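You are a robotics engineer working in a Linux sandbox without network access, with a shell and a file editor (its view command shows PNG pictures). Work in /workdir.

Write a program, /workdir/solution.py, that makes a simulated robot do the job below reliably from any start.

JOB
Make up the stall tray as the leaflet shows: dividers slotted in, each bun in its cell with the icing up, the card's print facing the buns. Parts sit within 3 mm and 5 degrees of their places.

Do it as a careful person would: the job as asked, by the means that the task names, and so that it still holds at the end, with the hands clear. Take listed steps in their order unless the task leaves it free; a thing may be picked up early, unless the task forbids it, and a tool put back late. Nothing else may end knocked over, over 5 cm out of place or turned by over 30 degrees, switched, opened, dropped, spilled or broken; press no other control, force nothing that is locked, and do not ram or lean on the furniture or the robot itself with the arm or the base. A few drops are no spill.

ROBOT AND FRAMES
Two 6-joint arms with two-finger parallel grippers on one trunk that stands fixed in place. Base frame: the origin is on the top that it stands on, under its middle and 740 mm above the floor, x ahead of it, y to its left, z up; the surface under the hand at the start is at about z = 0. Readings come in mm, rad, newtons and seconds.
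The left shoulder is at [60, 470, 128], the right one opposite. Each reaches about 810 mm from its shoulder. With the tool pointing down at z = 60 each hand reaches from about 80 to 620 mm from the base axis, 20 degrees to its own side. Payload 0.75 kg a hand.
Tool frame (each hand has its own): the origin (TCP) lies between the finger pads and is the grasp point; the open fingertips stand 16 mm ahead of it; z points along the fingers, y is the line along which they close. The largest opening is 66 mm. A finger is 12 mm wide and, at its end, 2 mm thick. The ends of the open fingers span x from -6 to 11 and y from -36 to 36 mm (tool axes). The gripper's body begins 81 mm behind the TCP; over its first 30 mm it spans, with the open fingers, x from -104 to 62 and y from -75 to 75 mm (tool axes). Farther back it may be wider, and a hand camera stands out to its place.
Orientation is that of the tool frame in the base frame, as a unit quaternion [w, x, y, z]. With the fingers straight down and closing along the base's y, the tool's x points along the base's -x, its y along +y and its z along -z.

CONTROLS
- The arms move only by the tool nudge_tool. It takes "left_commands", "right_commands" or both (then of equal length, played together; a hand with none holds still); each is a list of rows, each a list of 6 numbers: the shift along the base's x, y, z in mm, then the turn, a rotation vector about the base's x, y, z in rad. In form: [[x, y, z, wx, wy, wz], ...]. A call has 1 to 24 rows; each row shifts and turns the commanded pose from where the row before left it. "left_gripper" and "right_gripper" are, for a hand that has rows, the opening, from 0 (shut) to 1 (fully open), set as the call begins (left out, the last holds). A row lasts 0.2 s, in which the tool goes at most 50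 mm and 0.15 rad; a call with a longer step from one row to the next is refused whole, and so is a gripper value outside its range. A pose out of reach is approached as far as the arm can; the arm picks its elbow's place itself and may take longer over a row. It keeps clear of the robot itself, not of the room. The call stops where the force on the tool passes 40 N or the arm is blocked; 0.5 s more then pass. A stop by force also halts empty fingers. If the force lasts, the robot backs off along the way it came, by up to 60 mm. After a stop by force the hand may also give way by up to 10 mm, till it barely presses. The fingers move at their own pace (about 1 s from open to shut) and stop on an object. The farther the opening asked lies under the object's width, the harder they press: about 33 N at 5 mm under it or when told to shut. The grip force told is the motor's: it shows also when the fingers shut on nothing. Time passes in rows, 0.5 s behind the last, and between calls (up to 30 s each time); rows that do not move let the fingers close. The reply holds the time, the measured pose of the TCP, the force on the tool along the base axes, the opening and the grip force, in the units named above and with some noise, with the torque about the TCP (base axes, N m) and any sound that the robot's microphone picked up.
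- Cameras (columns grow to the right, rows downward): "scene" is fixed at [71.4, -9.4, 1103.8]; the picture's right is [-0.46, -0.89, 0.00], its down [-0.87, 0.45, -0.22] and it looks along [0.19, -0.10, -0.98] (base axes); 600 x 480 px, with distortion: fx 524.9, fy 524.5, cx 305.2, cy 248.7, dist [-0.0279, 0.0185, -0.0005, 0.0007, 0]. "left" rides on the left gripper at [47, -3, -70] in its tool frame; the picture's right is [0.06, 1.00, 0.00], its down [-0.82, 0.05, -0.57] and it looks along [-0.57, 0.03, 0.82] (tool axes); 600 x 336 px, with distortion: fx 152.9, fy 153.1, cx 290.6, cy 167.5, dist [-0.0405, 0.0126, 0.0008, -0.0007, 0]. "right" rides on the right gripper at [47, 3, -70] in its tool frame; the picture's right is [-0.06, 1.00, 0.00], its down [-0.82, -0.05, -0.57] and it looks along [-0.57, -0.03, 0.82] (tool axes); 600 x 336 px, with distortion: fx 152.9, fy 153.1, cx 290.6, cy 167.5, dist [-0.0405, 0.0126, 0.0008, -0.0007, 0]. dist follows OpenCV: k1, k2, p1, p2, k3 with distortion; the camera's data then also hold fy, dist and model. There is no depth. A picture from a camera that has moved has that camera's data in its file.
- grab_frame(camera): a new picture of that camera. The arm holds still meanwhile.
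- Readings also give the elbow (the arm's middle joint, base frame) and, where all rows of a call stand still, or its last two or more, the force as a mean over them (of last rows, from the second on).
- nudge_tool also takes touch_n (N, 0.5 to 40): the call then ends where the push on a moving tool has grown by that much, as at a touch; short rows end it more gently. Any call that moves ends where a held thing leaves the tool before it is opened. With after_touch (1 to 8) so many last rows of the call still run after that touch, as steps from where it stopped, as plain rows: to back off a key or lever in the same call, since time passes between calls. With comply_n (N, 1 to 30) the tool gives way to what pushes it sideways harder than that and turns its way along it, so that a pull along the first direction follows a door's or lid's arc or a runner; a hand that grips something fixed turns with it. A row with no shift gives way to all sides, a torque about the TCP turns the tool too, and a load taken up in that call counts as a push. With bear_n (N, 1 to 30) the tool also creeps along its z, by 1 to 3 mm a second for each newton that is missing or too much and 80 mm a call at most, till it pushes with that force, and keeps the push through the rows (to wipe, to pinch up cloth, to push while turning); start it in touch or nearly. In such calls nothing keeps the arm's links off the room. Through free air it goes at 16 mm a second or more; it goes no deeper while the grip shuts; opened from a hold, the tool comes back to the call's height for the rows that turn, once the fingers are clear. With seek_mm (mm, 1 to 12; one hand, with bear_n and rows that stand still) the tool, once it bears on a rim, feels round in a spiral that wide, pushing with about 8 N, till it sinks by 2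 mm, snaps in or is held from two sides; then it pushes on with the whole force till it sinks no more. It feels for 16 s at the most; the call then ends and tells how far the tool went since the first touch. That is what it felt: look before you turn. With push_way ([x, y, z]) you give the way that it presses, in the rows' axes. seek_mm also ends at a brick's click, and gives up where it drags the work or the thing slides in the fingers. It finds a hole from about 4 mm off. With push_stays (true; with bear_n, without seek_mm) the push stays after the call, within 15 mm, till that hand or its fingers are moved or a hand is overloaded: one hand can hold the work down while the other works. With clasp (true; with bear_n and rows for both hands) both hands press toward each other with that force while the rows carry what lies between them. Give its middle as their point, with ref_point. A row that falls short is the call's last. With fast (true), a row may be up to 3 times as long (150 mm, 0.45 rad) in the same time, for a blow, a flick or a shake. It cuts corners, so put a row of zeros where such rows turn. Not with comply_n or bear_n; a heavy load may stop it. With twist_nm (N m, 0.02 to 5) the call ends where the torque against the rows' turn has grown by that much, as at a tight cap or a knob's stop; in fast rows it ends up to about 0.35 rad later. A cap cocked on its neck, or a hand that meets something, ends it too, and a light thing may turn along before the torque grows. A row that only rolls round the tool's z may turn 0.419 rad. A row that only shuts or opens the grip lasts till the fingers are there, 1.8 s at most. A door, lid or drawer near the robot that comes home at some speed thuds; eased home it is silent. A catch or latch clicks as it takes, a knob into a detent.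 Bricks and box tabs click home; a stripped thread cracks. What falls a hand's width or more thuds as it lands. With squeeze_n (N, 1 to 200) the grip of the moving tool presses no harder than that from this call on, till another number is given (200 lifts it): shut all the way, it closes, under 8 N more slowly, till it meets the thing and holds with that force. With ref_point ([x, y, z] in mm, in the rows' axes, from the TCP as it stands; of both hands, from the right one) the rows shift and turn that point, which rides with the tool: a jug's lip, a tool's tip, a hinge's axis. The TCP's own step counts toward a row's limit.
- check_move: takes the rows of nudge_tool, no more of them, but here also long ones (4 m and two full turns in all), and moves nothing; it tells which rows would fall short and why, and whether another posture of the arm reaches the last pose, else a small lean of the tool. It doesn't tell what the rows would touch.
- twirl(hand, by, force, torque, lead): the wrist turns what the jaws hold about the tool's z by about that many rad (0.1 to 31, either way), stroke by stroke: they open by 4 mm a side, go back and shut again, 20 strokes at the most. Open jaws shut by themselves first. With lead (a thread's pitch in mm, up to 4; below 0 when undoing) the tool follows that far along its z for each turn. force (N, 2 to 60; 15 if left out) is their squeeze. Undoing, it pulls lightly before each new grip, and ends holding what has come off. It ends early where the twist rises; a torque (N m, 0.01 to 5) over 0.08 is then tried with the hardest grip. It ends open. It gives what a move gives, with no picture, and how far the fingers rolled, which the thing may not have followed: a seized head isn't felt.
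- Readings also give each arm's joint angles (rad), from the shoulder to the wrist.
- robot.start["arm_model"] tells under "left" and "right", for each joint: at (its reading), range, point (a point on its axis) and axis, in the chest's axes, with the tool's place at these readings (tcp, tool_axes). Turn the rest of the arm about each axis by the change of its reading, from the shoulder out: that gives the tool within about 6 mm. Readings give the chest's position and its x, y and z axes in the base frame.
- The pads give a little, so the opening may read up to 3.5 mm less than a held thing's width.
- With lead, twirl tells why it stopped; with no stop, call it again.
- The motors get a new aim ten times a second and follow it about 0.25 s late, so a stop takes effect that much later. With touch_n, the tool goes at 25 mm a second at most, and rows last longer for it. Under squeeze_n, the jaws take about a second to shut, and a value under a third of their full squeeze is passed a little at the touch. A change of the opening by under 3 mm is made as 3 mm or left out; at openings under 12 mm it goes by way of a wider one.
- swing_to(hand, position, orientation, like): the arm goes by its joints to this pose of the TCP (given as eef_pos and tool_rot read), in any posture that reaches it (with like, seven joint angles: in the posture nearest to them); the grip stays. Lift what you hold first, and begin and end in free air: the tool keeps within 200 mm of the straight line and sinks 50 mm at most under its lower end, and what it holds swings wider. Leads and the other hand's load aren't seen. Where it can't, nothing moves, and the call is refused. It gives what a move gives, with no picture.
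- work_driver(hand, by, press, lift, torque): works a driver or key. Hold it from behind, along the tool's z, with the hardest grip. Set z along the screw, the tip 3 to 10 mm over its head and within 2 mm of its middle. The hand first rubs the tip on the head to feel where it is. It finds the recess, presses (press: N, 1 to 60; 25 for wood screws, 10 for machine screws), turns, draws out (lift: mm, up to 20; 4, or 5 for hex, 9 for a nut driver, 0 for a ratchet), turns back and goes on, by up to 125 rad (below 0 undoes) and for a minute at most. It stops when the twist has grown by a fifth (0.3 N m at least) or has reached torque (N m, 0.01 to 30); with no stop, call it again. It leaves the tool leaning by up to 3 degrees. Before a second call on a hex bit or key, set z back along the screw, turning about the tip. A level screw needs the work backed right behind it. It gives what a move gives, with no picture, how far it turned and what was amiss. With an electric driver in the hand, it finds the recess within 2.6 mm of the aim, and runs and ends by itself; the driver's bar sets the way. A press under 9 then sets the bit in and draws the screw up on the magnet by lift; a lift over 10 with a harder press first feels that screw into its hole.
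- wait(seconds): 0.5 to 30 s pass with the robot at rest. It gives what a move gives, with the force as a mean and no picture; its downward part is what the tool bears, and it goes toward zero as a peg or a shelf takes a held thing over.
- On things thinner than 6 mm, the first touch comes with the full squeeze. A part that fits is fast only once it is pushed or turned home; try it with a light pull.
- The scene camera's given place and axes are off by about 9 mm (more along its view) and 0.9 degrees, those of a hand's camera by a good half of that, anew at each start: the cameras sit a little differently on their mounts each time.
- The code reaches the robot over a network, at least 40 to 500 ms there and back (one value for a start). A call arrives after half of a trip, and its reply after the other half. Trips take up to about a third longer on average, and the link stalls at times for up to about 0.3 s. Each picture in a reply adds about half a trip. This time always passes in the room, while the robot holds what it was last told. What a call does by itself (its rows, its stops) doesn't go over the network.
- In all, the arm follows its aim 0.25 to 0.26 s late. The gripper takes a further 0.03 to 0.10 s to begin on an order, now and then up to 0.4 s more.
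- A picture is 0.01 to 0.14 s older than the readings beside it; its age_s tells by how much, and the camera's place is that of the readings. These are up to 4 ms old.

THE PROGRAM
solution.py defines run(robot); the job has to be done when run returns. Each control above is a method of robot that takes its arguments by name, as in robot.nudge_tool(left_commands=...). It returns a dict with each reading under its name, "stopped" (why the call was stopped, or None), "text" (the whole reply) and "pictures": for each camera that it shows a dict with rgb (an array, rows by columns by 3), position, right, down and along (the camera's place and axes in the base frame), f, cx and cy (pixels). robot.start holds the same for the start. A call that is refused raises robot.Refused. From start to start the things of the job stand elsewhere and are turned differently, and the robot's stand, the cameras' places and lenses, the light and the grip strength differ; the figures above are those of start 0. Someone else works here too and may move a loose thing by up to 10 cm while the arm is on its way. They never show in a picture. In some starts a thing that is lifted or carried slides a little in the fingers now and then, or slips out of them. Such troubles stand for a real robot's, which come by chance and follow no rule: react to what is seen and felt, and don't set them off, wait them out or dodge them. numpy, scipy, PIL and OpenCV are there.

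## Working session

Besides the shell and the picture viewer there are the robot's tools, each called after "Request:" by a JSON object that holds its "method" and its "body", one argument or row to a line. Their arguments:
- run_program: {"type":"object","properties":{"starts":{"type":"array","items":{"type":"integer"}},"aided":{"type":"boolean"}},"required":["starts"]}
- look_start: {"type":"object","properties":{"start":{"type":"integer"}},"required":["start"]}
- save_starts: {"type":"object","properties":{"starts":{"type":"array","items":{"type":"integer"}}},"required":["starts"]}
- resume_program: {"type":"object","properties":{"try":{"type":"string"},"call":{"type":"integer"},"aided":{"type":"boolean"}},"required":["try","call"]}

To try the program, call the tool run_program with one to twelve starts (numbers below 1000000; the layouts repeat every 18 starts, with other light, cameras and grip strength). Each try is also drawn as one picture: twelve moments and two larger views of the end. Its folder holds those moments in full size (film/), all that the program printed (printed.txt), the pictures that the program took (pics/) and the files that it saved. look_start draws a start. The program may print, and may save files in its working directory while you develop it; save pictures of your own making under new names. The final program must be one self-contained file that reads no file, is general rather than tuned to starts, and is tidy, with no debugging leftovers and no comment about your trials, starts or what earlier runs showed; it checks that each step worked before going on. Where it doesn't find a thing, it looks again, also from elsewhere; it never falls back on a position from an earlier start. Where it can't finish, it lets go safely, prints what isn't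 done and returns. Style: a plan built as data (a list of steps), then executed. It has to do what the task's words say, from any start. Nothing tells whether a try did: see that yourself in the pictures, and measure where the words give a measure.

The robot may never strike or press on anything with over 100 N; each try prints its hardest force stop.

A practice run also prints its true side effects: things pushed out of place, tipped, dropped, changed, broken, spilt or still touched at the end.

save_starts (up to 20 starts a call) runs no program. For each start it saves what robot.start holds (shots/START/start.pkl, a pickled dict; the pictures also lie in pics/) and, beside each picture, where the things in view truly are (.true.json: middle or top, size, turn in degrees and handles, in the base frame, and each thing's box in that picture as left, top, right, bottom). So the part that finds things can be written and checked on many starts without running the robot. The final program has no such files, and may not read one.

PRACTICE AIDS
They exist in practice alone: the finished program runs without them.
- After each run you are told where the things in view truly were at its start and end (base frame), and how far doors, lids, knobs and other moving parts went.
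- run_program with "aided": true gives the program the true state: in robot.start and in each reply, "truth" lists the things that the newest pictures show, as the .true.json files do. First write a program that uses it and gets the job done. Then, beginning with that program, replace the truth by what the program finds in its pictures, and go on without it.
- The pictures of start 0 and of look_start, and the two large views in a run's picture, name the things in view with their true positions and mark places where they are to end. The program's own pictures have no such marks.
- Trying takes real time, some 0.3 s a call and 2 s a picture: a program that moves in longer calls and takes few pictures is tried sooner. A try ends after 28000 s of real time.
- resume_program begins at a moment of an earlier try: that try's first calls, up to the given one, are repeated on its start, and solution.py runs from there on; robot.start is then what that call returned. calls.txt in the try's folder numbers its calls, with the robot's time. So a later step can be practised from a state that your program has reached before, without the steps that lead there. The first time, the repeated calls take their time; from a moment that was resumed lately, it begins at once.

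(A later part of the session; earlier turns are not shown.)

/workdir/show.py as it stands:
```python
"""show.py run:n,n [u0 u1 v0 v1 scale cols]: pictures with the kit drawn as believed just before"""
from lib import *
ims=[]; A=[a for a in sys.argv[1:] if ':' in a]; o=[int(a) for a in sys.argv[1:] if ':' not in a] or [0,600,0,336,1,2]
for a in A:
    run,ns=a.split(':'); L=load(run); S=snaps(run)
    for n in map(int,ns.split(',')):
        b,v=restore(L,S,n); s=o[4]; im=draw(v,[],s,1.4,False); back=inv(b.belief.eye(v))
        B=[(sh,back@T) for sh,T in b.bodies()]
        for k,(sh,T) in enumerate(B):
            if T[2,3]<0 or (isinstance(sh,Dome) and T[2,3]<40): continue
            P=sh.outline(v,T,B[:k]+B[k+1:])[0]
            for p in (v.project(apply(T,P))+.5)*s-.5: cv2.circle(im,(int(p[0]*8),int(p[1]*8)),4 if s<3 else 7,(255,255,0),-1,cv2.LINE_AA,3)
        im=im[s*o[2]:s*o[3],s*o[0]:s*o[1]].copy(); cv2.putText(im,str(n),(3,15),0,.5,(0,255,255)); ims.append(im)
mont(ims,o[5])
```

Request:
{"method": "run_program", "body": {
  "starts": [42,44,45,46,32,36,53,22],
  "aided": true
}}

```text
start 42: the program ran to its end; ended at 1047 s after 433 calls; force stops 0; side effects: none; picture: runs/019_start42/film.png
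truly, at the start (base frame, mm): wooden stall tray middle [294.0, -130.0, 14.0], turned -167.0 degrees; long divider middle [391.0, 212.0, 17.0], turned 7.0 degrees; short divider middle [326.0, 164.0, 17.0], turned 7.0 degrees; short divider middle [331.0, 124.0, 17.0], turned 7.0 degrees; short divider middle [336.0, 85.0, 17.0], turned 7.0 degrees; stall card middle [490.0, 143.0, 41.0], turned 7.0 degrees; strawberry bun middle [446.0, -555.0, 19.0], turned 100.0 degrees; vanilla bun middle [325.0, -469.0, 19.0], turned 129.0 degrees; pandan bun middle [251.0, -340.0, 19.0], turned -150.0 degrees; chocolate bun middle [218.0, -456.0, 19.0], turned 129.0 degrees; pandan bun middle [160.0, -627.0, 19.0], turned 44.0 degrees; chocolate bun middle [274.0, -647.0, 19.0], turned -142.0 degrees; strawberry bun middle [449.0, -361.0, 19.0], turned -145.0 degrees; vanilla bun middle [635.0, -445.0, 19.0], turned -138.0 degrees; divider stand middle [398.0, 152.0, 12.0], turned -83.0 degrees; leaflet middle [641.0, -178.0, 133.0], turned -92.0 degrees
truly, at the end (base frame, mm): wooden stall tray middle [298.0, -116.0, 14.0], turned -167.0 degrees; long divider middle [296.0, -108.0, 17.0], turned 13.0 degrees; short divider middle [226.0, -125.0, 17.0], turned 103.0 degrees; short divider middle [296.0, -108.0, 17.0], turned 103.0 degrees; short divider middle [366.0, -92.0, 17.0], turned -77.0 degrees; stall card middle [316.0, -189.0, 41.0], turned -167.0 degrees; strawberry bun middle [252.0, -81.0, 25.0], turned 175.0 degrees; vanilla bun middle [183.0, -97.0, 25.0], turned -171.0 degrees; pandan bun middle [269.0, -151.0, 25.0], turned -29.0 degrees; chocolate bun middle [199.0, -166.0, 25.0], turned 174.0 degrees; pandan bun middle [392.0, -49.0, 25.0], turned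 164.0 degrees; chocolate bun middle [323.0, -64.0, 25.0], turned -48.0 degrees; strawberry bun middle [410.0, -118.0, 25.0], turned -101.0 degrees; vanilla bun middle [339.0, -134.0, 25.0], turned 27.0 degrees; thumb nut middle [235.0, 455.0, 11.0], turned -90.0 degrees; thumb nut middle [235.0, 515.0, 11.0], turned -90.0 degrees
step 1: the long divider has slipped in the fingers @ 52
JUDGE True lo0.3 sh0.4/2 sh0.3/2 sh0.6 ca1.2 st1.1 va1.2 pa0.4 ch1.6 pa1.3 ch1.0 st1.0 va0.4
the tray is made up
calls 433 robot time 1047.0 real 1237 cpu 140

start 44: the program ran to its end; ended at 1032 s after 470 calls; force stops 0; side effects: none; picture: runs/019_start44/film.png
truly, at the start (base frame, mm): wooden stall tray middle [378.0, -19.0, 14.0], turned -93.0 degrees; long divider middle [269.0, 303.0, 17.0], turned 3.0 degrees; short divider middle [201.0, 259.0, 17.0], turned 3.0 degrees; short divider middle [203.0, 219.0, 17.0], turned 3.0 degrees; short divider middle [205.0, 179.0, 17.0], turned 3.0 degrees; stall card middle [363.0, 228.0, 41.0], turned 3.0 degrees; strawberry bun middle [369.0, -514.0, 19.0], turned 150.0 degrees; vanilla bun middle [131.0, -248.0, 19.0], turned -10.0 degrees; pandan bun middle [195.0, -160.0, 19.0], turned -8.0 degrees; chocolate bun middle [173.0, -31.0, 19.0], turned 170.0 degrees; pandan bun middle [519.0, -312.0, 19.0], turned 80.0 degrees; chocolate bun middle [268.0, -300.0, 19.0], turned 156.0 degrees; strawberry bun middle [245.0, -405.0, 19.0], turned 131.0 degrees; vanilla bun middle [372.0, -253.0, 19.0], turned -27.0 degrees; leaflet middle [589.0, -30.0, 133.0], turned -90.0 degrees; divider stand middle [272.0, 243.0, 12.0], turned -87.0 degrees
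truly, at the end (base frame, mm): wooden stall tray middle [377.0, -9.0, 14.0], turned -93.0 degrees; long divider middle [369.0, -9.0, 17.0], turned 87.0 degrees; short divider middle [365.0, -80.0, 17.0], turned -3.0 degrees; short divider middle [369.0, -9.0, 17.0], turned 177.0 degrees; short divider middle [373.0, 63.0, 17.0], turned 177.0 degrees; stall card middle [453.0, -14.0, 41.0], turned -93.0 degrees; strawberry bun middle [330.0, -44.0, 25.0], turned -151.0 degrees; vanilla bun middle [326.0, -115.0, 25.0], turned -40.0 degrees; pandan bun middle [403.0, -46.0, 25.0], turned -38.0 degrees; chocolate bun middle [334.0, 29.0, 25.0], turned -160.0 degrees; pandan bun middle [337.0, 101.0, 25.0], turned 88.0 degrees; chocolate bun middle [398.0, -118.0, 25.0], turned 154.0 degrees; strawberry bun middle [411.0, 98.0, 25.0], turned 10.0 degrees; vanilla bun middle [407.0, 26.0, 25.0], turned 168.0 degrees; piston middle [325.0, 525.0, 44.0], turned -90.0 degrees; rod guide middle [250.0, 520.0, 8.0], turned -90.0 degrees
JUDGE True lo0.4 sh0.4 sh0.4 sh0.5 ca1.2 st0.7 va0.5 pa0.4 ch1.3 pa1.7 ch1.0 st1.8 va1.5
the tray is made up
calls 470 robot time 1032.1 real 1260 cpu 160

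start 45: the program ran to its end; ended at 971 s after 403 calls; force stops 0; side effects: none; picture: runs/019_start45/film.png
truly, at the start (base frame, mm): wooden stall tray middle [367.0, -43.0, 14.0], turned -82.0 degrees; long divider middle [417.0, 325.0, 17.0], turned -15.0 degrees; short divider middle [339.0, 305.0, 17.0], turned -15.0 degrees; short divider middle [328.0, 266.0, 17.0], turned -15.0 degrees; short divider middle [318.0, 228.0, 17.0], turned -15.0 degrees; stall card middle [483.0, 224.0, 41.0], turned -15.0 degrees; strawberry bun middle [282.0, -486.0, 19.0], turned -164.0 degrees; vanilla bun middle [402.0, -267.0, 19.0], turned -51.0 degrees; pandan bun middle [76.0, -161.0, 19.0], turned 51.0 degrees; chocolate bun middle [133.0, -43.0, 19.0], turned 53.0 degrees; pandan bun middle [526.0, -377.0, 19.0], turned -117.0 degrees; chocolate bun middle [181.0, -218.0, 19.0], turned 141.0 degrees; strawberry bun middle [386.0, -422.0, 19.0], turned -69.0 degrees; vanilla bun middle [281.0, -269.0, 19.0], turned 87.0 degrees; leaflet middle [595.0, -88.0, 133.0], turned -91.0 degrees; divider stand middle [401.0, 267.0, 12.0], turned -105.0 degrees
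truly, at the end (base frame, mm): wooden stall tray middle [378.0, -37.0, 14.0], turned -81.0 degrees; long divider middle [370.0, -39.0, 17.0], turned 99.0 degrees; short divider middle [381.0, -110.0, 17.0], turned 9.0 degrees; short divider middle [370.0, -39.0, 17.0], turned 9.0 degrees; short divider middle [359.0, 33.0, 17.0], turned 9.0 degrees; stall card middle [453.0, -25.0, 41.0], turned -81.0 degrees; strawberry bun middle [340.0, -80.0, 25.0], turned -105.0 degrees; vanilla bun middle [400.0, 4.0, 25.0], turned -36.0 degrees; pandan bun middle [317.0, 63.0, 25.0], turned 8.0 degrees; chocolate bun middle [330.0, -7.0, 25.0], turned 23.0 degrees; pandan bun middle [412.0, -68.0, 25.0], turned -86.0 degrees; chocolate bun middle [422.0, -139.0, 25.0], turned 127.0 degrees; strawberry bun middle [389.0, 74.0, 25.0], turned -172.0 degrees; vanilla bun middle [351.0, -151.0, 25.0], turned 101.0 degrees; piston middle [325.0, 475.0, 44.0], turned -90.0 degrees; rod guide middle [250.0, 470.0, 8.0], turned -90.0 degrees
JUDGE True lo0.8 sh0.2 sh0.8 sh0.7 ca0.5 st0.2 va1.1 pa0.7 ch0.6 pa0.7 ch1.7 st0.6 va0.6
the tray is made up
calls 403 robot time 970.5 real 1181 cpu 152

start 46: the program ran to its end; ended at 1424 s after 511 calls; force stops 0; side effects: none; picture: runs/019_start46/film.png
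truly, at the start (base frame, mm): wooden stall tray middle [394.0, -138.0, 14.0], turned -83.0 degrees; long divider middle [492.0, 219.0, 17.0], turned -13.0 degrees; short divider middle [415.0, 196.0, 17.0], turned -13.0 degrees; short divider middle [406.0, 157.0, 17.0], turned -13.0 degrees; short divider middle [397.0, 118.0, 17.0], turned -13.0 degrees; stall card middle [562.0, 121.0, 41.0], turned -13.0 degrees; strawberry bun middle [561.0, -567.0, 19.0], turned 62.0 degrees; vanilla bun middle [328.0, -429.0, 19.0], turned 125.0 degrees; pandan bun middle [235.0, -351.0, 19.0], turned 83.0 degrees; chocolate bun middle [224.0, -468.0, 19.0], turned 8.0 degrees; pandan bun middle [451.0, -463.0, 19.0], turned 125.0 degrees; chocolate bun middle [155.0, -606.0, 19.0], turned -173.0 degrees; strawberry bun middle [414.0, -368.0, 19.0], turned 83.0 degrees; vanilla bun middle [169.0, -156.0, 19.0], turned -102.0 degrees; piston middle [375.0, 440.0, 44.0], turned -90.0 degrees; nozzle middle [450.0, 440.0, 34.0], turned -90.0 degrees
truly, at the end (base frame, mm): wooden stall tray middle [388.0, -128.0, 14.0], turned -84.0 degrees; long divider middle [380.0, -129.0, 17.0], turned -84.0 degrees; short divider middle [387.0, -201.0, 17.0], turned 6.0 degrees; short divider middle [380.0, -129.0, 17.0], turned 5.0 degrees; short divider middle [373.0, -58.0, 17.0], turned -175.0 degrees; stall card middle [464.0, -120.0, 41.0], turned -84.0 degrees; strawberry bun middle [347.0, -168.0, 25.0], turned 123.0 degrees; vanilla bun middle [354.0, -239.0, 25.0], turned 170.0 degrees; pandan bun middle [418.0, -160.0, 25.0], turned 81.0 degrees; chocolate bun middle [427.0, -232.0, 25.0], turned 52.0 degrees; pandan bun middle [333.0, -25.0, 25.0], turned 169.0 degrees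; chocolate bun middle [339.0, -97.0, 25.0], turned -54.0 degrees; strawberry bun middle [404.0, -18.0, 25.0], turned 96.0 degrees; vanilla bun middle [412.0, -89.0, 25.0], turned -25.0 degrees; thumb nut middle [235.0, 455.0, 11.0], turned -90.0 degrees; thumb nut middle [235.0, 515.0, 11.0], turned -90.0 degrees
JUDGE True lo0.2 sh0.9 sh0.2 sh0.8 ca0.9/1 st0.7 va0.3 pa1.8 ch0.5 pa0.2 ch1.5 st1.1 va1.8
the tray is made up
calls 511 robot time 1423.4 real 1619 cpu 199

start 32: the program ran to its end; ended at 1180 s after 516 calls; force stops 0; side effects: none; picture: runs/019_start32/film.png
truly, at the start (base frame, mm): wooden stall tray middle [428.0, -33.0, 14.0], turned -89.0 degrees; long divider middle [340.0, 374.0, 17.0], turned 0.0 degrees; short divider middle [270.0, 333.0, 17.0], turned 0.0 degrees; short divider middle [271.0, 293.0, 17.0], turned 0.0 degrees; short divider middle [271.0, 253.0, 17.0], turned 0.0 degrees; stall card middle [431.0, 294.0, 41.0], turned 0.0 degrees; strawberry bun middle [435.0, -451.0, 19.0], turned -176.0 degrees; vanilla bun middle [248.0, -232.0, 19.0], turned -38.0 degrees; pandan bun middle [169.0, -46.0, 19.0], turned 63.0 degrees; chocolate bun middle [96.0, -214.0, 19.0], turned 174.0 degrees; pandan bun middle [474.0, -368.0, 19.0], turned 97.0 degrees; chocolate bun middle [229.0, -420.0, 19.0], turned -74.0 degrees; strawberry bun middle [347.0, -293.0, 19.0], turned -114.0 degrees; vanilla bun middle [493.0, -261.0, 19.0], turned 179.0 degrees; piston middle [375.0, 525.0, 44.0], turned -90.0 degrees; nozzle middle [450.0, 520.0, 34.0], turned -90.0 degrees
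truly, at the end (base frame, mm): wooden stall tray middle [417.0, -30.0, 14.0], turned -89.0 degrees; long divider middle [409.0, -30.0, 17.0], turned 91.0 degrees; short divider middle [410.0, -102.0, 17.0], turned -179.0 degrees; short divider middle [409.0, -31.0, 17.0], turned 1.0 degrees; short divider middle [408.0, 42.0, 17.0], turned 1.0 degrees; stall card middle [493.0, -30.0, 41.0], turned -89.0 degrees; strawberry bun middle [373.0, -67.0, 25.0], turned -131.0 degrees; vanilla bun middle [373.0, -139.0, 25.0], turned -38.0 degrees; pandan bun middle [444.0, -66.0, 25.0], turned 48.0 degrees; chocolate bun middle [372.0, 5.0, 25.0], turned 148.0 degrees; pandan bun middle [370.0, 77.0, 25.0], turned 121.0 degrees; chocolate bun middle [446.0, -138.0, 25.0], turned -45.0 degrees; strawberry bun middle [443.0, 78.0, 25.0], turned 52.0 degrees; vanilla bun middle [444.0, 7.0, 25.0], turned -176.0 degrees; rod guide middle [300.0, 520.0, 8.0], turned -90.0 degrees; piston middle [375.0, 525.0, 44.0], turned -90.0 degrees
step 3: the short divider has slipped in the fingers @ 76
JUDGE True lo0.1 sh0.3 sh0.9 sh0.3 ca1.4 st0.5 va0.6 pa1.7 ch1.0 pa1.1 ch0.4 st0.7 va1.9
the tray is made up
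calls 516 robot time 1180.1 real 1352 cpu 149

start 36: the program ran to its end; ended at 931 s after 403 calls; force stops 0; side effects: none; picture: runs/019_start36/film.png
truly, at the start (base frame, mm): wooden stall tray middle [308.0, 5.0, 14.0], turned -4.0 degrees; long divider middle [413.0, 321.0, 17.0], turned 6.0 degrees; short divider middle [347.0, 274.0, 17.0], turned 6.0 degrees; short divider middle [351.0, 234.0, 17.0], turned 6.0 degrees; short divider middle [355.0, 194.0, 17.0], turned 6.0 degrees; stall card middle [510.0, 250.0, 41.0], turned 6.0 degrees; strawberry bun middle [320.0, -454.0, 19.0], turned -5.0 degrees; vanilla bun middle [328.0, -542.0, 19.0], turned 99.0 degrees; pandan bun middle [106.0, -192.0, 19.0], turned -151.0 degrees; chocolate bun middle [482.0, -165.0, 19.0], turned -102.0 degrees; pandan bun middle [395.0, -303.0, 19.0], turned -165.0 degrees; chocolate bun middle [270.0, -321.0, 19.0], turned 11.0 degrees; strawberry bun middle [331.0, -171.0, 19.0], turned -109.0 degrees; vanilla bun middle [521.0, -341.0, 19.0], turned -104.0 degrees; divider stand middle [419.0, 261.0, 12.0], turned -84.0 degrees; leaflet middle [639.0, -80.0, 133.0], turned -90.0 degrees
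truly, at the end (base frame, mm): wooden stall tray middle [311.0, 3.0, 14.0], turned -4.0 degrees; long divider middle [311.0, -5.0, 17.0], turned 176.0 degrees; short divider middle [383.0, -10.0, 17.0], turned -94.0 degrees; short divider middle [311.0, -5.0, 17.0], turned -94.0 degrees; short divider middle [239.0, 0.0, 17.0], turned -94.0 degrees; stall card middle [318.0, 79.0, 41.0], turned -4.0 degrees; strawberry bun middle [345.0, -45.0, 25.0], turned 26.0 degrees; vanilla bun middle [417.0, -49.0, 25.0], turned 145.0 degrees; pandan bun middle [350.0, 28.0, 25.0], turned -16.0 degrees; chocolate bun middle [422.0, 23.0, 25.0], turned -88.0 degrees; pandan bun middle [200.0, -34.0, 25.0], turned -150.0 degrees; chocolate bun middle [272.0, -39.0, 25.0], turned 12.0 degrees; strawberry bun middle [206.0, 39.0, 25.0], turned -19.0 degrees; vanilla bun middle [278.0, 33.0, 25.0], turned -63.0 degrees; rod guide middle [300.0, 470.0, 8.0], turned -90.0 degrees; piston middle [375.0, 475.0, 44.0], turned -90.0 degrees
step 13: the vanilla bun or its neighbour has been moved @ 368
JUDGE True lo0.6 sh0.4 sh0.6 sh0.7 ca1.9 st0.9 va1.1 pa1.2 ch1.4 pa0.7 ch0.6 st2.0 va1.5
the tray is made up
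calls 403 robot time 930.4 real 1081 cpu 109

start 53: the program ran to its end; ended at 1159 s after 511 calls; force stops 0; side effects: none; picture: runs/019_start53/film.png
truly, at the start (base frame, mm): wooden stall tray middle [385.0, 13.0, 14.0], turned -89.0 degrees; long divider middle [400.0, 386.0, 17.0], turned -2.0 degrees; short divider middle [329.0, 348.0, 17.0], turned -2.0 degrees; short divider middle [327.0, 308.0, 17.0], turned -2.0 degrees; short divider middle [326.0, 268.0, 17.0], turned -2.0 degrees; stall card middle [487.0, 303.0, 41.0], turned -2.0 degrees; strawberry bun middle [267.0, -337.0, 19.0], turned -30.0 degrees; vanilla bun middle [470.0, -334.0, 19.0], turned -83.0 degrees; pandan bun middle [472.0, -201.0, 19.0], turned 116.0 degrees; chocolate bun middle [365.0, -358.0, 19.0], turned 81.0 degrees; pandan bun middle [570.0, -373.0, 19.0], turned -37.0 degrees; chocolate bun middle [419.0, -472.0, 19.0], turned -105.0 degrees; strawberry bun middle [389.0, -207.0, 19.0], turned 173.0 degrees; vanilla bun middle [252.0, -464.0, 19.0], turned -2.0 degrees; leaflet middle [629.0, -59.0, 133.0], turned -88.0 degrees; divider stand middle [398.0, 326.0, 12.0], turned -92.0 degrees
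truly, at the end (base frame, mm): wooden stall tray middle [383.0, 12.0, 14.0], turned -88.0 degrees; long divider middle [375.0, 12.0, 17.0], turned 92.0 degrees; short divider middle [377.0, -60.0, 17.0], turned 2.0 degrees; short divider middle [374.0, 12.0, 17.0], turned -178.0 degrees; short divider middle [371.0, 83.0, 17.0], turned 2.0 degrees; stall card middle [458.0, 16.0, 41.0], turned -88.0 degrees; strawberry bun middle [340.0, -25.0, 25.0], turned -14.0 degrees; vanilla bun middle [408.0, 50.0, 25.0], turned -53.0 degrees; pandan bun middle [412.0, -22.0, 25.0], turned 131.0 degrees; chocolate bun middle [415.0, -95.0, 25.0], turned 114.0 degrees; pandan bun middle [334.0, 119.0, 25.0], turned 5.0 degrees; chocolate bun middle [336.0, 46.0, 25.0], turned -58.0 degrees; strawberry bun middle [406.0, 121.0, 25.0], turned -95.0 degrees; vanilla bun middle [343.0, -97.0, 25.0], turned 43.0 degrees; rod guide middle [300.0, 520.0, 8.0], turned -90.0 degrees; piston middle [375.0, 525.0, 44.0], turned -90.0 degrees
step 11: the chocolate bun is not where it was @ 313
JUDGE True lo0.3 sh1.6 sh1.0 sh0.6 ca1.4 st1.2 va2.0 pa1.0 ch0.3 pa1.4 ch1.8 st0.6 va0.5
the tray is made up
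calls 511 robot time 1158.9 real 1388 cpu 189

start 22: the program ran to its end; ended at 1045 s after 451 calls; force stops 0; side effects: none; picture: runs/019_start22/film.png
truly, at the start (base frame, mm): wooden stall tray middle [387.0, 62.0, 14.0], turned -87.0 degrees; long divider middle [362.0, 403.0, 17.0], turned 0.0 degrees; short divider middle [292.0, 363.0, 17.0], turned 0.0 degrees; short divider middle [292.0, 323.0, 17.0], turned 0.0 degrees; short divider middle [292.0, 283.0, 17.0], turned 0.0 degrees; stall card middle [452.0, 324.0, 41.0], turned 0.0 degrees; strawberry bun middle [332.0, -322.0, 19.0], turned -174.0 degrees; vanilla bun middle [490.0, -357.0, 19.0], turned -100.0 degrees; pandan bun middle [628.0, -274.0, 19.0], turned -59.0 degrees; chocolate bun middle [282.0, -200.0, 19.0], turned -95.0 degrees; pandan bun middle [139.0, -319.0, 19.0], turned -53.0 degrees; chocolate bun middle [219.0, 12.0, 19.0], turned 121.0 degrees; strawberry bun middle [370.0, -202.0, 19.0], turned 178.0 degrees; vanilla bun middle [496.0, -270.0, 19.0], turned 99.0 degrees; leaflet middle [620.0, 21.0, 133.0], turned -86.0 degrees; divider stand middle [362.0, 343.0, 12.0], turned -90.0 degrees
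truly, at the end (base frame, mm): wooden stall tray middle [390.0, 57.0, 14.0], turned -86.0 degrees; long divider middle [382.0, 56.0, 17.0], turned 94.0 degrees; short divider middle [386.0, -15.0, 17.0], turned -176.0 degrees; short divider middle [382.0, 56.0, 17.0], turned -176.0 degrees; short divider middle [377.0, 128.0, 17.0], turned 4.0 degrees; stall card middle [466.0, 61.0, 41.0], turned -86.0 degrees; strawberry bun middle [348.0, 17.0, 25.0], turned -160.0 degrees; vanilla bun middle [352.0, -55.0, 25.0], turned -70.0 degrees; pandan bun middle [420.0, 22.0, 25.0], turned -45.0 degrees; chocolate bun middle [425.0, -50.0, 25.0], turned -112.0 degrees; pandan bun middle [339.0, 162.0, 25.0], turned 7.0 degrees; chocolate bun middle [343.0, 90.0, 25.0], turned 151.0 degrees; strawberry bun middle [411.0, 166.0, 25.0], turned -104.0 degrees; vanilla bun middle [415.0, 94.0, 25.0], turned 114.0 degrees; rod guide middle [300.0, 570.0, 8.0], turned -90.0 degrees; piston middle [375.0, 575.0, 44.0], turned -90.0 degrees
JUDGE True lo0.4 sh0.3 sh0.4 sh1.1 ca1.4 st0.9 va1.0 pa1.1 ch1.3 pa0.5 ch0.6 st1.2 va2.0
the tray is made up
calls 451 robot time 1044.6 real 1255 cpu 162
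```

View /workdir/runs/019_start53/film.png

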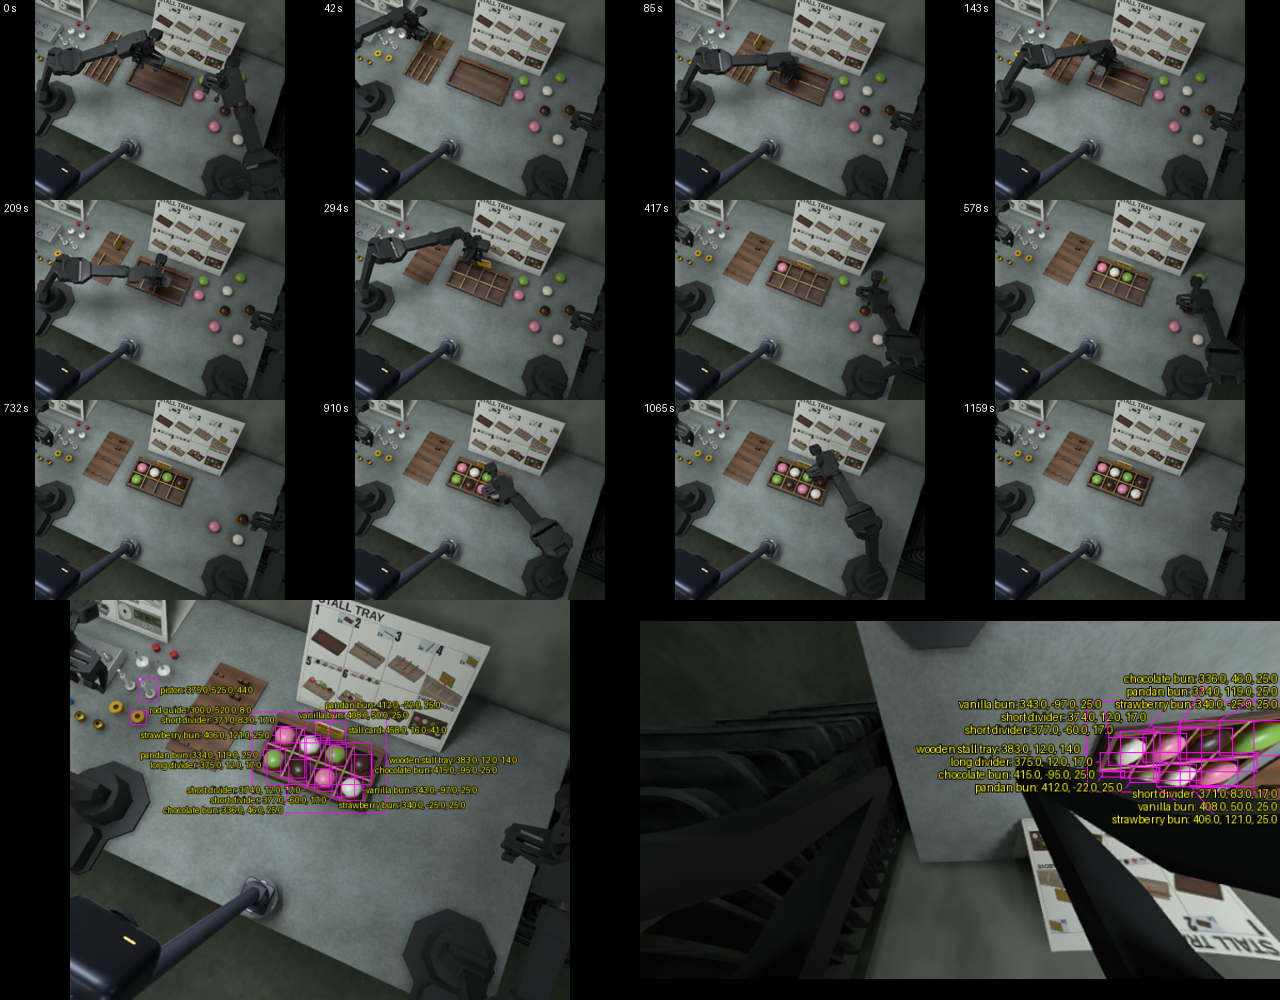

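```bash
cd /workdir && sed -n 1,60p runs/019_start42/diag.txt | cut -c1-170; echo ......; grep -n -A28 "== step 3" runs/019_start32/diag.txt | cut -c1-170
```

```text
  lost after survey ['strawberry bun', 'vanilla bun', 'pandan bun', 'chocolate bun', 'chocolate bun'] leaflets 1 card yaw 0.0
== step 1 long divider stand t 30.1 call 11
     11 plan left ++40/+0 +-95/+30 right ++40/+0
     13 spot long divider stand 0.80 [-0.37  0.05 -0.03  0.05 -0.    0.02]
     15 spot long divider stand 0.78 [-0.13  0.2   0.12  0.37 -0.02 -0.06]
     18 took left open 4.2 slip [ 0.61 -0.    1.34 -0.   -0.06  0.  ]
     22 slide [ 0.    1.33 -0.2 ]
     24 spot long divider left 0.82 [ 0.71 -1.46 -0.29 -1.19 -0.11  0.05]
     26 spot long divider left 0.57 [ 0.47 -1.73  0.07 -0.14  0.01  0.19]
     28 spot long divider left 0.46 [-0.22  0.17  0.27 -0.07  0.01  0.3 ]
     39 stood [ 0.07  0.79  0.   -0.03 -0.24 -0.1 ] tip z 13.06464286418415
     43 gauge -5.0
     47 gauge 0.5
     48 regrip right at [ 184.8  -278.08] open 4.2 slip [-0.29 -0.   -0.04 -0.    0.06 -0.  ]
     52 slide [-0.75 -3.07 -6.13]
step 1: the long divider has slipped in the fingers @ 52
  == 56 stock long divider right [ 207.14 -469.92  266.95]
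     56 plan right ++40/+0 None right ++40/+0
     62 stood [-1.15 -0.72  0.    0.07  0.07  0.05] tip z 14.634232392894141
     65 gauge -1.6
     66 regrip right at [ 177.31 -281.51] open 4.2 slip [-0.56 -0.   -0.4  -0.   -0.14  0.  ]
     69 slide [ 0.25  0.6  -0.48]
     69 seen [  0.03   1.7  174.64] tilt 0.7 true-seen [-1.6 -0.5  0.4] tilt 0 [ 0.4  0.3 -0.5]
     71 slide [ 0.25  1.   -0.18]
     71 seen [ 1.57 -0.33 70.31] tilt 3.3 true-seen [-1.4  0.1 -0.3] tilt 3 [ 0.3  0.9 -0.2]
     73 slide [ 0.25  0.6  -0.58]
     73 seen [ 0.18 -0.69 49.12] tilt 2.5 true-seen [-1.2 -0.3 -0.1] tilt 3 [ 0.4  0.2 -0.6]
     77 settle [-0.1  0.2  0.1]
     78 stage 0 [-2.2  0.2 -0.5 26.1 40. ] -> [-2.1  0.8  0.3 15.3 30.3]
     79 slide [-0.05  1.   -0.68]
     79 seen [ 1.27 -1.48 40.07] tilt 2.7 true-seen [-1.5  0.3 -1.1] tilt 3 [ 0.1  0.5 -0.7]
     81 stage 1 [-1.8  0.1  3.  16.1 30. ] -> [ 2.   0.2  0.9 11.4 14.2]
     82 slide [-0.05  1.   -0.78]
     82 seen [ 0.48 -0.07 29.75] tilt 0.5 true-seen [-0.7 -1.1 -0.7] tilt 1 [ 0.1  0.4 -0.8]
     83 stage 2 [-0.6  0.3 -0.3 11.7 13.8] -> [ 1.2  1.   1.2  1.1 -0.8]
     84 slide [0.25 0.6  0.  ]
     84 seen [ 0.52 -0.03 17.25] tilt 0.4 true-seen [-1.7 -0.9 -0.3] tilt 1 [ 0.2  0.6 -0. ]
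     88 spot long divider lost 0.77 [ 0.42  0.25  0.42 -0.42  0.03 -0.  ]
== step 2 short divider stand t 225.7 call 88
     88 plan left +-30/+20 None left +-30/+20
     91 spot short divider stand 0.78 [-0.67 -0.13  0.06  0.02  0.   -0.03]
     93 spot short divider stand 0.72 [-0.86 -0.    0.12  0.07  0.01  0.04]
     96 took left open 4.2 slip [ 0.62  0.    0.01  0.    0.09 -0.  ]
     99 slide [ 1.8 -0.4 -0.1]
     99 seen [-68.04   1.33 132.12] tilt 0.9 true-seen [-0.8 -0.9 -0.1] tilt 0 [ 1.8 -0.3 -0.1]
     101 slide [ 1.7 -0.4 -0.3]
     101 seen [-71.83  -0.38  65.05] tilt 5.1 true-seen [-0.4 -0.4 -0.1] tilt 5 [ 1.8 -0.2 -0.3]
     103 slide [ 1.9 -0.6 -0.1]
     103 seen [-72.62  -0.1   46.42] tilt 4.7 true-seen [-0.6 -0.4  0.6] tilt 5 [ 1.9 -0.5 -0.1]
     109 settle [ 0.3  0.3 -0.5]
     110 stage 0 [-1.9  0.4  0.8 25.5 39.8] -> [-2.5  0.6  0.7 14.  28.3]
     111 slide [1.1 0.4 0.2]
     111 seen [-72.22   0.33  38.48] tilt 5.2 true-seen [ 0.4  0.8 -0.5] tilt 6 [1.1 0.3 0.2]
     113 stage 1 [-1.3  0.3  0.1 14.8 28.2] -> [ 2.   0.1 -0.1 12.6 15.2]
     114 slide [ 1.25  0.73 -0.4 ]
     114 seen [-71.39  -1.    31.59] tilt 1.7 true-seen [ 0.1 -0.  -0.6] tilt 1 [ 1.3  1.  -0.4]
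     115 stage 2 [ 0.7 -0.3 -1.  12.4 16.8] -> [-1.9  1.3  0.8  0.3  1.7]
     116 slide [0.5  1.33 0.38]
     116 seen [-71.82  -0.31  18.07] tilt 0.3 true-seen [-0.2  0.5 -1.1] tilt 0 [0.4 1.1 0.4]
     120 spot short divider lost 0.61 [ 0.3  -0.15  0.94  0.18  0.43  0.08]
......
46:== step 3 short divider stand t 156.7 call 64
47-     64 plan left +-30/+20 None left +-30/+20
48-     66 spot short divider stand 0.81 [ 0.28  0.01  0.01 -0.    0.    0.06]
49-     68 spot short divider stand 0.76 [-0.72 -0.1  -0.01  0.   -0.   -0.05]
50-     71 took left open 4.2 slip [-0.6   0.   -0.06  0.   -0.16  0.  ]
51-     74 slide [0.35 0.6  4.47]
52-     74 seen [ -1.17  -0.28 124.82] tilt 4.4 true-seen [ 0.   0.3 -0.8] tilt 4 [-0.7 -1.9  4.5]
53-     76 slide [0.45 0.4  4.57]
54-step 3: the short divider has slipped in the fingers @ 76
55-  == 80 stock short divider left [342.04 471.91 137.65]
56-     80 plan left +-30/+20 None left +-30/+20
57-     85 stood [ 1.98 -1.04  0.   -0.08 -0.19 -0.19] tip z 14.98513578246843
58-     88 gauge 2.0
59-     89 regrip left at [358.86 455.08] open 4.2 slip [ 0.49 -0.    0.27 -0.    0.2   0.  ]
60-     92 slide [-0.5  0.4  0.4]
61-     92 seen [ -0.85  -0.16 126.37] tilt 0.5 true-seen [-0.3  0.2 -0.4] tilt 0 [-0.6  0.2  0.4]
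62-     94 slide [-0.55  0.4   0.48]
63-     94 seen [-1.28  0.43 66.77] tilt 5.2 true-seen [-0.9 -0.4  0.2] tilt 6 [-0.7  0.1  0.5]
64-     96 slide [-0.45  0.2   0.58]
65-     96 seen [ 0.87  0.35 53.11] tilt 5.5 true-seen [-0.  -0.4 -0.1] tilt 6 [-0.6 -0.1  0.6]
66-     97 settle [-0.   0.6  2.4]
67-     98 stage 0 [-2.2  0.6  1.7 28.5 42.1] -> [-1.5 -0.5 -0.1 12.7 27.7]
68-     99 slide [ 0.25 -0.2   0.18]
69-     99 seen [ 0.44  0.74 37.11] tilt 6.5 true-seen [-0.6 -0.7 -0.1] tilt 6 [ 0.2 -0.3  0.2]
70-     101 stage 1 [-2.  -0.4 -0.3 11.9 28.5] -> [ 0.6  1.1  1.6 11.4 14.5]
71-     102 slide [ 0.35 -0.2   0.18]
72-     102 seen [ 0.43  0.37 29.86] tilt 1.4 true-seen [-0.6 -1.4  0.1] tilt 1 [ 0.3 -0.3  0.2]
73-     103 stage 2 [-0.6 -0.7 -0.1 11.1 14.7] -> [-0.5 -0.   0.5  0.2  0.8]
74-     104 slide [-1.3   1.33  0.58]
```

```bash
cd /workdir && grep -A22 "== step 13" runs/019_start36/diag.txt | cut -c1-170; echo .....; grep -A70 "== step 11" runs/019_start53/diag.txt | cut -c1-150
```

```text
== step 13 vanilla bun table t 842.1 call 366
     368 spot vanilla bun table [ 0.17  0.15 -0.28]
step 13: the vanilla bun or its neighbour has been moved @ 368
  == 373 stock vanilla bun table [ 376.97 -454.26   19.  ]
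     375 spot vanilla bun table [ 0.05 -0.05 -0.2 ]
     377 spot vanilla bun table [ 0.09  0.07 -0.24]
     381 took right open 49.2 at [ 5.68 -0.22  8.13] F 2.0
     383 seen [106.   -36.65  86.36] tilt 0.4 true-seen [ 1.4  0.  -1.4] tilt 1 []
     385 seen [107.73 -38.07  34.21] tilt 0.3 true-seen [ 0.7  0.5 -0.2] tilt 1 []
     387 settle [-0.5 -0.3 -1. ]
     388 seen [108.04 -37.04  26.22] tilt 0.3 true-seen [ 0.4 -0.5 -1.2] tilt 0 []
     389 settle [-0.2  0.4 -0.4]
     392 spot vanilla bun tray [ 0.63 -0.22  0.04]
     392 check [ 0.64 -0.17  0.04] true [ 1.37 -0.48  0.  ]
     394 spot strawberry bun tray [ 0.03 -0.01  0.01]
     394 spot vanilla bun tray [0.65 0.1  0.01]
     394 spot pandan bun tray [-0.56 -0.58  0.  ]
     394 spot chocolate bun tray [-1.89 -1.68 -0.  ]
     394 spot pandan bun tray [-0.5  -0.51  0.  ]
     394 spot chocolate bun tray [-0.27 -0.44  0.02]
     394 spot strawberry bun tray [-0.22 -1.29  0.01]
     394 spot vanilla bun tray [-1.59 -1.2  -0.01]
== step 9 chocolate bun tray t 904.7 call 394
.....
== step 11 chocolate bun table t 711.8 call 310
     313 spot chocolate bun None
step 11: the chocolate bun is not where it was @ 313
  == 318 stock chocolate bun table [ 361.65 -457.08   19.  ]
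     320 spot chocolate bun table [-1.57 -1.66 -0.73]
     322 spot chocolate bun table [ 0.29  0.19 -0.49]
     326 took right open 48.4 at [ 3.4  -0.11  6.76] F 2.3
     328 seen [-36.14 -35.36  80.87] tilt 0.2 true-seen [-1.4 -0.4  1.1] tilt 0 []
     330 seen [-38.17 -34.97  36.42] tilt 0.2 true-seen [-1.3  0.3  0.6] tilt 0 []
     336 settle [-0.5 -1.3 -0.9]
     337 seen [-36.06 -36.71  26.24] tilt 0.2 true-seen [-1.5 -0.   0.8] tilt 0 []
     337 settle [-0.7  0.  -0.3]
     340 spot chocolate bun tray [-1.32 -0.87 -0.09]
     340 check [ 0.84 -1.34 -0.1 ] true [ 0.2  -1.38 -0.  ]
     343 spot chocolate bun tray [0.99 1.23 0.03]
     345 spot chocolate bun tray [-1.07  0.96 -0.04]
     349 took left open 48.8 at [4.61 0.42 9.39] F 2.4
     351 seen [-35.51 -36.1   81.85] tilt 0.3 true-seen [ 0.7 -1.3  0.2] tilt 0 []
     353 seen [-35.85 -36.09  35.94] tilt 0.0 true-seen [ 1.1 -1.3  0.1] tilt 0 []
     354 settle [ 0.4  0.  -0.3]
     355 seen [-36.34 -36.36  25.81] tilt 0.0 true-seen [ 0.5 -1.   0.2] tilt 0 []
     355 settle [-0.4  0.3 -0.7]
     358 spot chocolate bun tray [-0.64 -0.37  0.03]
     358 check [ 0.36 -0.64  0.02] true [ 0.2  -1.38 -0.  ]
== step 12 strawberry bun table t 814.8 call 358
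     361 spot strawberry bun table [ 0.17  0.08 -0.56]
     363 spot strawberry bun table [-1.15 -0.03  0.09]
     367 took right open 49.7 at [ 2.64 -0.04  7.93] F 2.7
     369 seen [ 34.95 -35.46  80.01] tilt 0.3 true-seen [ 1.3 -0.2  1. ] tilt 0 []
     371 seen [ 34.61 -35.37  37.42] tilt 0.2 true-seen [ 0.6 -0.3  0.6] tilt 0 []
     373 settle [ 0.2  0.1 -0.1]
     374 seen [ 35.07 -36.55  26.36] tilt 0.2 true-seen [ 1.2 -0.1  0.6] tilt 0 []
     375 settle [ 0.4 -0.4 -0. ]
     378 spot strawberry bun tray [-0.14  0.14  0.03]
     378 check [-0.14 -0.14  0.03] true [ 0.23 -0.64 -0.  ]
== step 13 vanilla bun table t 856.8 call 378
     380 spot vanilla bun table [ 0.22 -0.02 -0.46]
     382 spot vanilla bun table [-1.15  0.12  0.06]
     386 took right open 49.5 at [ 2.   -0.23  8.19] F 3.3
     388 seen [106.87 -35.72  79.88] tilt 0.4 true-seen [ 1.4 -0.2  0.1] tilt 1 []
     390 seen [106.65 -35.37  36.23] tilt 0.3 true-seen [0.6 0.5 0.8] tilt 0 []
     394 settle [-0.2  0.4 -0.4]
     395 seen [106.15 -36.41  26.16] tilt 0.8 true-seen [ 1.1  0.5 -0.2] tilt 0 []
     396 settle [ 0.7  0.4 -0.2]
     399 spot vanilla bun tray [0.44 1.56 0.02]
     399 check [-1.55  0.47  0.02] true [-0.73  1.12 -0.  ]
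     401 spot vanilla bun tray [ 0.07 -0.03  0.01]
     403 spot vanilla bun tray [-0.21  0.03  0.01]
     407 took right open 50.2 at [ 2.54 -0.04  8.72] F 2.4
     409 seen [106.52 -34.68  80.51] tilt 0.2 true-seen [0.8 0.8 0.5] tilt 0 []
     411 seen [108.71 -37.    37.77] tilt 0.3 true-seen [0.5 1.1 0.2] tilt 0 []
     412 settle [ 0.  -0.5 -0.6]
     413 seen [108.43 -36.68  26.06] tilt 0.3 true-seen [-0.2  0.8  0.9] tilt 0 []
     416 settle [-0.2  0.6  0.7]
     419 spot vanilla bun tray [-0.43  2.    0.02]
     419 check [-2.   -0.39  0.02] true [-1.75  0.14 -0.  ]
     421 spot vanilla bun tray [ 0.14 -0.04  0.02]
     423 spot vanilla bun tray [-0.26 -0.01  0.01]
     427 took right open 50.2 at [ 2.58 -0.16  8.03] F 3.0
     429 seen [107.69 -36.61  82.28] tilt 0.2 true-seen [0.6 0.7 0.7] tilt 0 []
     431 seen [112.72 -40.98  42.5 ] tilt 1.5 true-seen [-4.5  6.1 -5.5] tilt 0 []
     435 settle [ 0.3 -0.4 -0.7]
     436 bun slid [0.08 0.13 4.99]
     436 seen [102.78 -36.69  27.43] tilt 1.1 true-seen [ 0.6  5.9 -2.4] tilt 0 []
     438 settle [-0.8 -0.2 -0.9]
     441 spot vanilla bun tray [ 3.38 -1.09  0.02]
     441 check [1.21 3.34 0.03] true [1.68 4.15 0.  ]
     443 spot vanilla bun tray [ 0.14 -0.16  0.  ]
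     445 spot vanilla bun tray [-0.25 -0.11  0.01]
     449 took right open 49.9 at [2.47 0.04 7.29] F 2.9
     451 seen [107.7  -36.04  82.82] tilt 0.5 true-seen [-0.2  0.3  0.2] tilt 0 []
```

```bash
cd /workdir && python3 show.py 019_start53:429,431,436,441 100 500 0 336 2 2; grep -A60 "^     449 took" runs/019_start53/diag.txt | cut -c1-150
```

```text
     449 took right open 49.9 at [2.47 0.04 7.29] F 2.9
     451 seen [107.7  -36.04  82.82] tilt 0.5 true-seen [-0.2  0.3  0.2] tilt 0 []
     453 seen [108.22 -36.8   35.4 ] tilt 0.5 true-seen [ 0.3 -0.   0.6] tilt 0 []
     454 settle [-0.5  0.2  0.2]
     455 seen [106.6  -36.99  27.21] tilt 0.3 true-seen [ 0.9  0.2 -0.2] tilt 0 []
     456 settle [0.2 0.3 0.7]
     459 spot vanilla bun tray [-0.24  0.88  0.01]
     459 check [-0.89 -0.21  0.02] true [-0.46  0.22  0.  ]
     462 spot strawberry bun tray [ 0.2   0.05 -0.  ]
     462 spot vanilla bun tray [ 0.23  0.55 -0.  ]
     462 spot pandan bun tray [-0.69  1.57 -0.02]
     462 spot chocolate bun tray [ 1.65 -5.18  0.07]
     462 spot pandan bun tray [-0.11  0.49  0.  ]
     462 spot chocolate bun tray [-0.26 -1.48  0.03]
     462 spot strawberry bun tray [-0.43  1.3  -0.01]
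     462 spot vanilla bun None
== step 9 chocolate bun tray t 1054.7 call 462
     466 spot chocolate bun tray [-0.46 -1.25  0.04]
    recheck False
     466 check [ 2.04 -1.31  0.08] true [ 2.02 -0.82  0.  ]
     468 spot chocolate bun tray [ 1.29  0.61 -0.01]
     470 spot chocolate bun tray [-1.29 -0.67  0.03]
     474 took right open 50.2 at [ 6.7   0.07 10.69] F 2.4
     476 seen [108.55  35.05  83.21] tilt 0.1 true-seen [-0.5  1.2  0.8] tilt 0 []
     478 seen [108.21  36.48  36.13] tilt 0.1 true-seen [-0.1  0.8  0.9] tilt 0 []
     480 settle [-0.1 -0.6 -0. ]
     481 seen [107.38  35.98  27.18] tilt 0.3 true-seen [0.7 0.3 0.8] tilt 0 []
     481 settle [-0.   0.6  0.7]
     484 spot chocolate bun tray [ 1.14  1.04 -0.01]
     484 check [-1.    1.18 -0.01] true [0.05 0.25 0.  ]
     486 spot chocolate bun tray [ 0.28  0.08 -0.02]
     488 spot chocolate bun tray [-1.28 -0.54  0.04]
     492 took right open 49.5 at [3.13 0.   9.67] F 2.2
     494 seen [107.52  35.62  82.73] tilt 0.2 true-seen [-0.5  0.7  0.3] tilt 0 []
     496 seen [108.41  34.11  35.52] tilt 0.1 true-seen [-0.4  1.1  1.5] tilt 0 []
     497 settle [-0.1 -0.3 -1.1]
     498 seen [106.93  36.02  26.05] tilt 0.1 true-seen [0.1 0.3 0.9] tilt 0 []
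     500 settle [ 0.6 -0.5  0.2]
     503 spot chocolate bun tray [0.22 0.14 0.03]
     503 check [-0.13  0.23  0.03] true [0.05 0.25 0.  ]
== step 13 vanilla bun tray t 1138.4 call 503
     506 spot vanilla bun tray [-0.12 -0.05  0.01]
    recheck True
     506 check [-0.84 -0.33  0.02] true [-0.46  0.22  0.  ]
JUDGE True lo0.3 sh1.6 sh1.0 sh0.6 ca1.4 st1.2 va2.0 pa1.0 ch0.3 pa1.4 ch1.8 st0.6 va0.5
the tray is made up
calls 511 robot time 1158.9 real 1388 cpu 189
```

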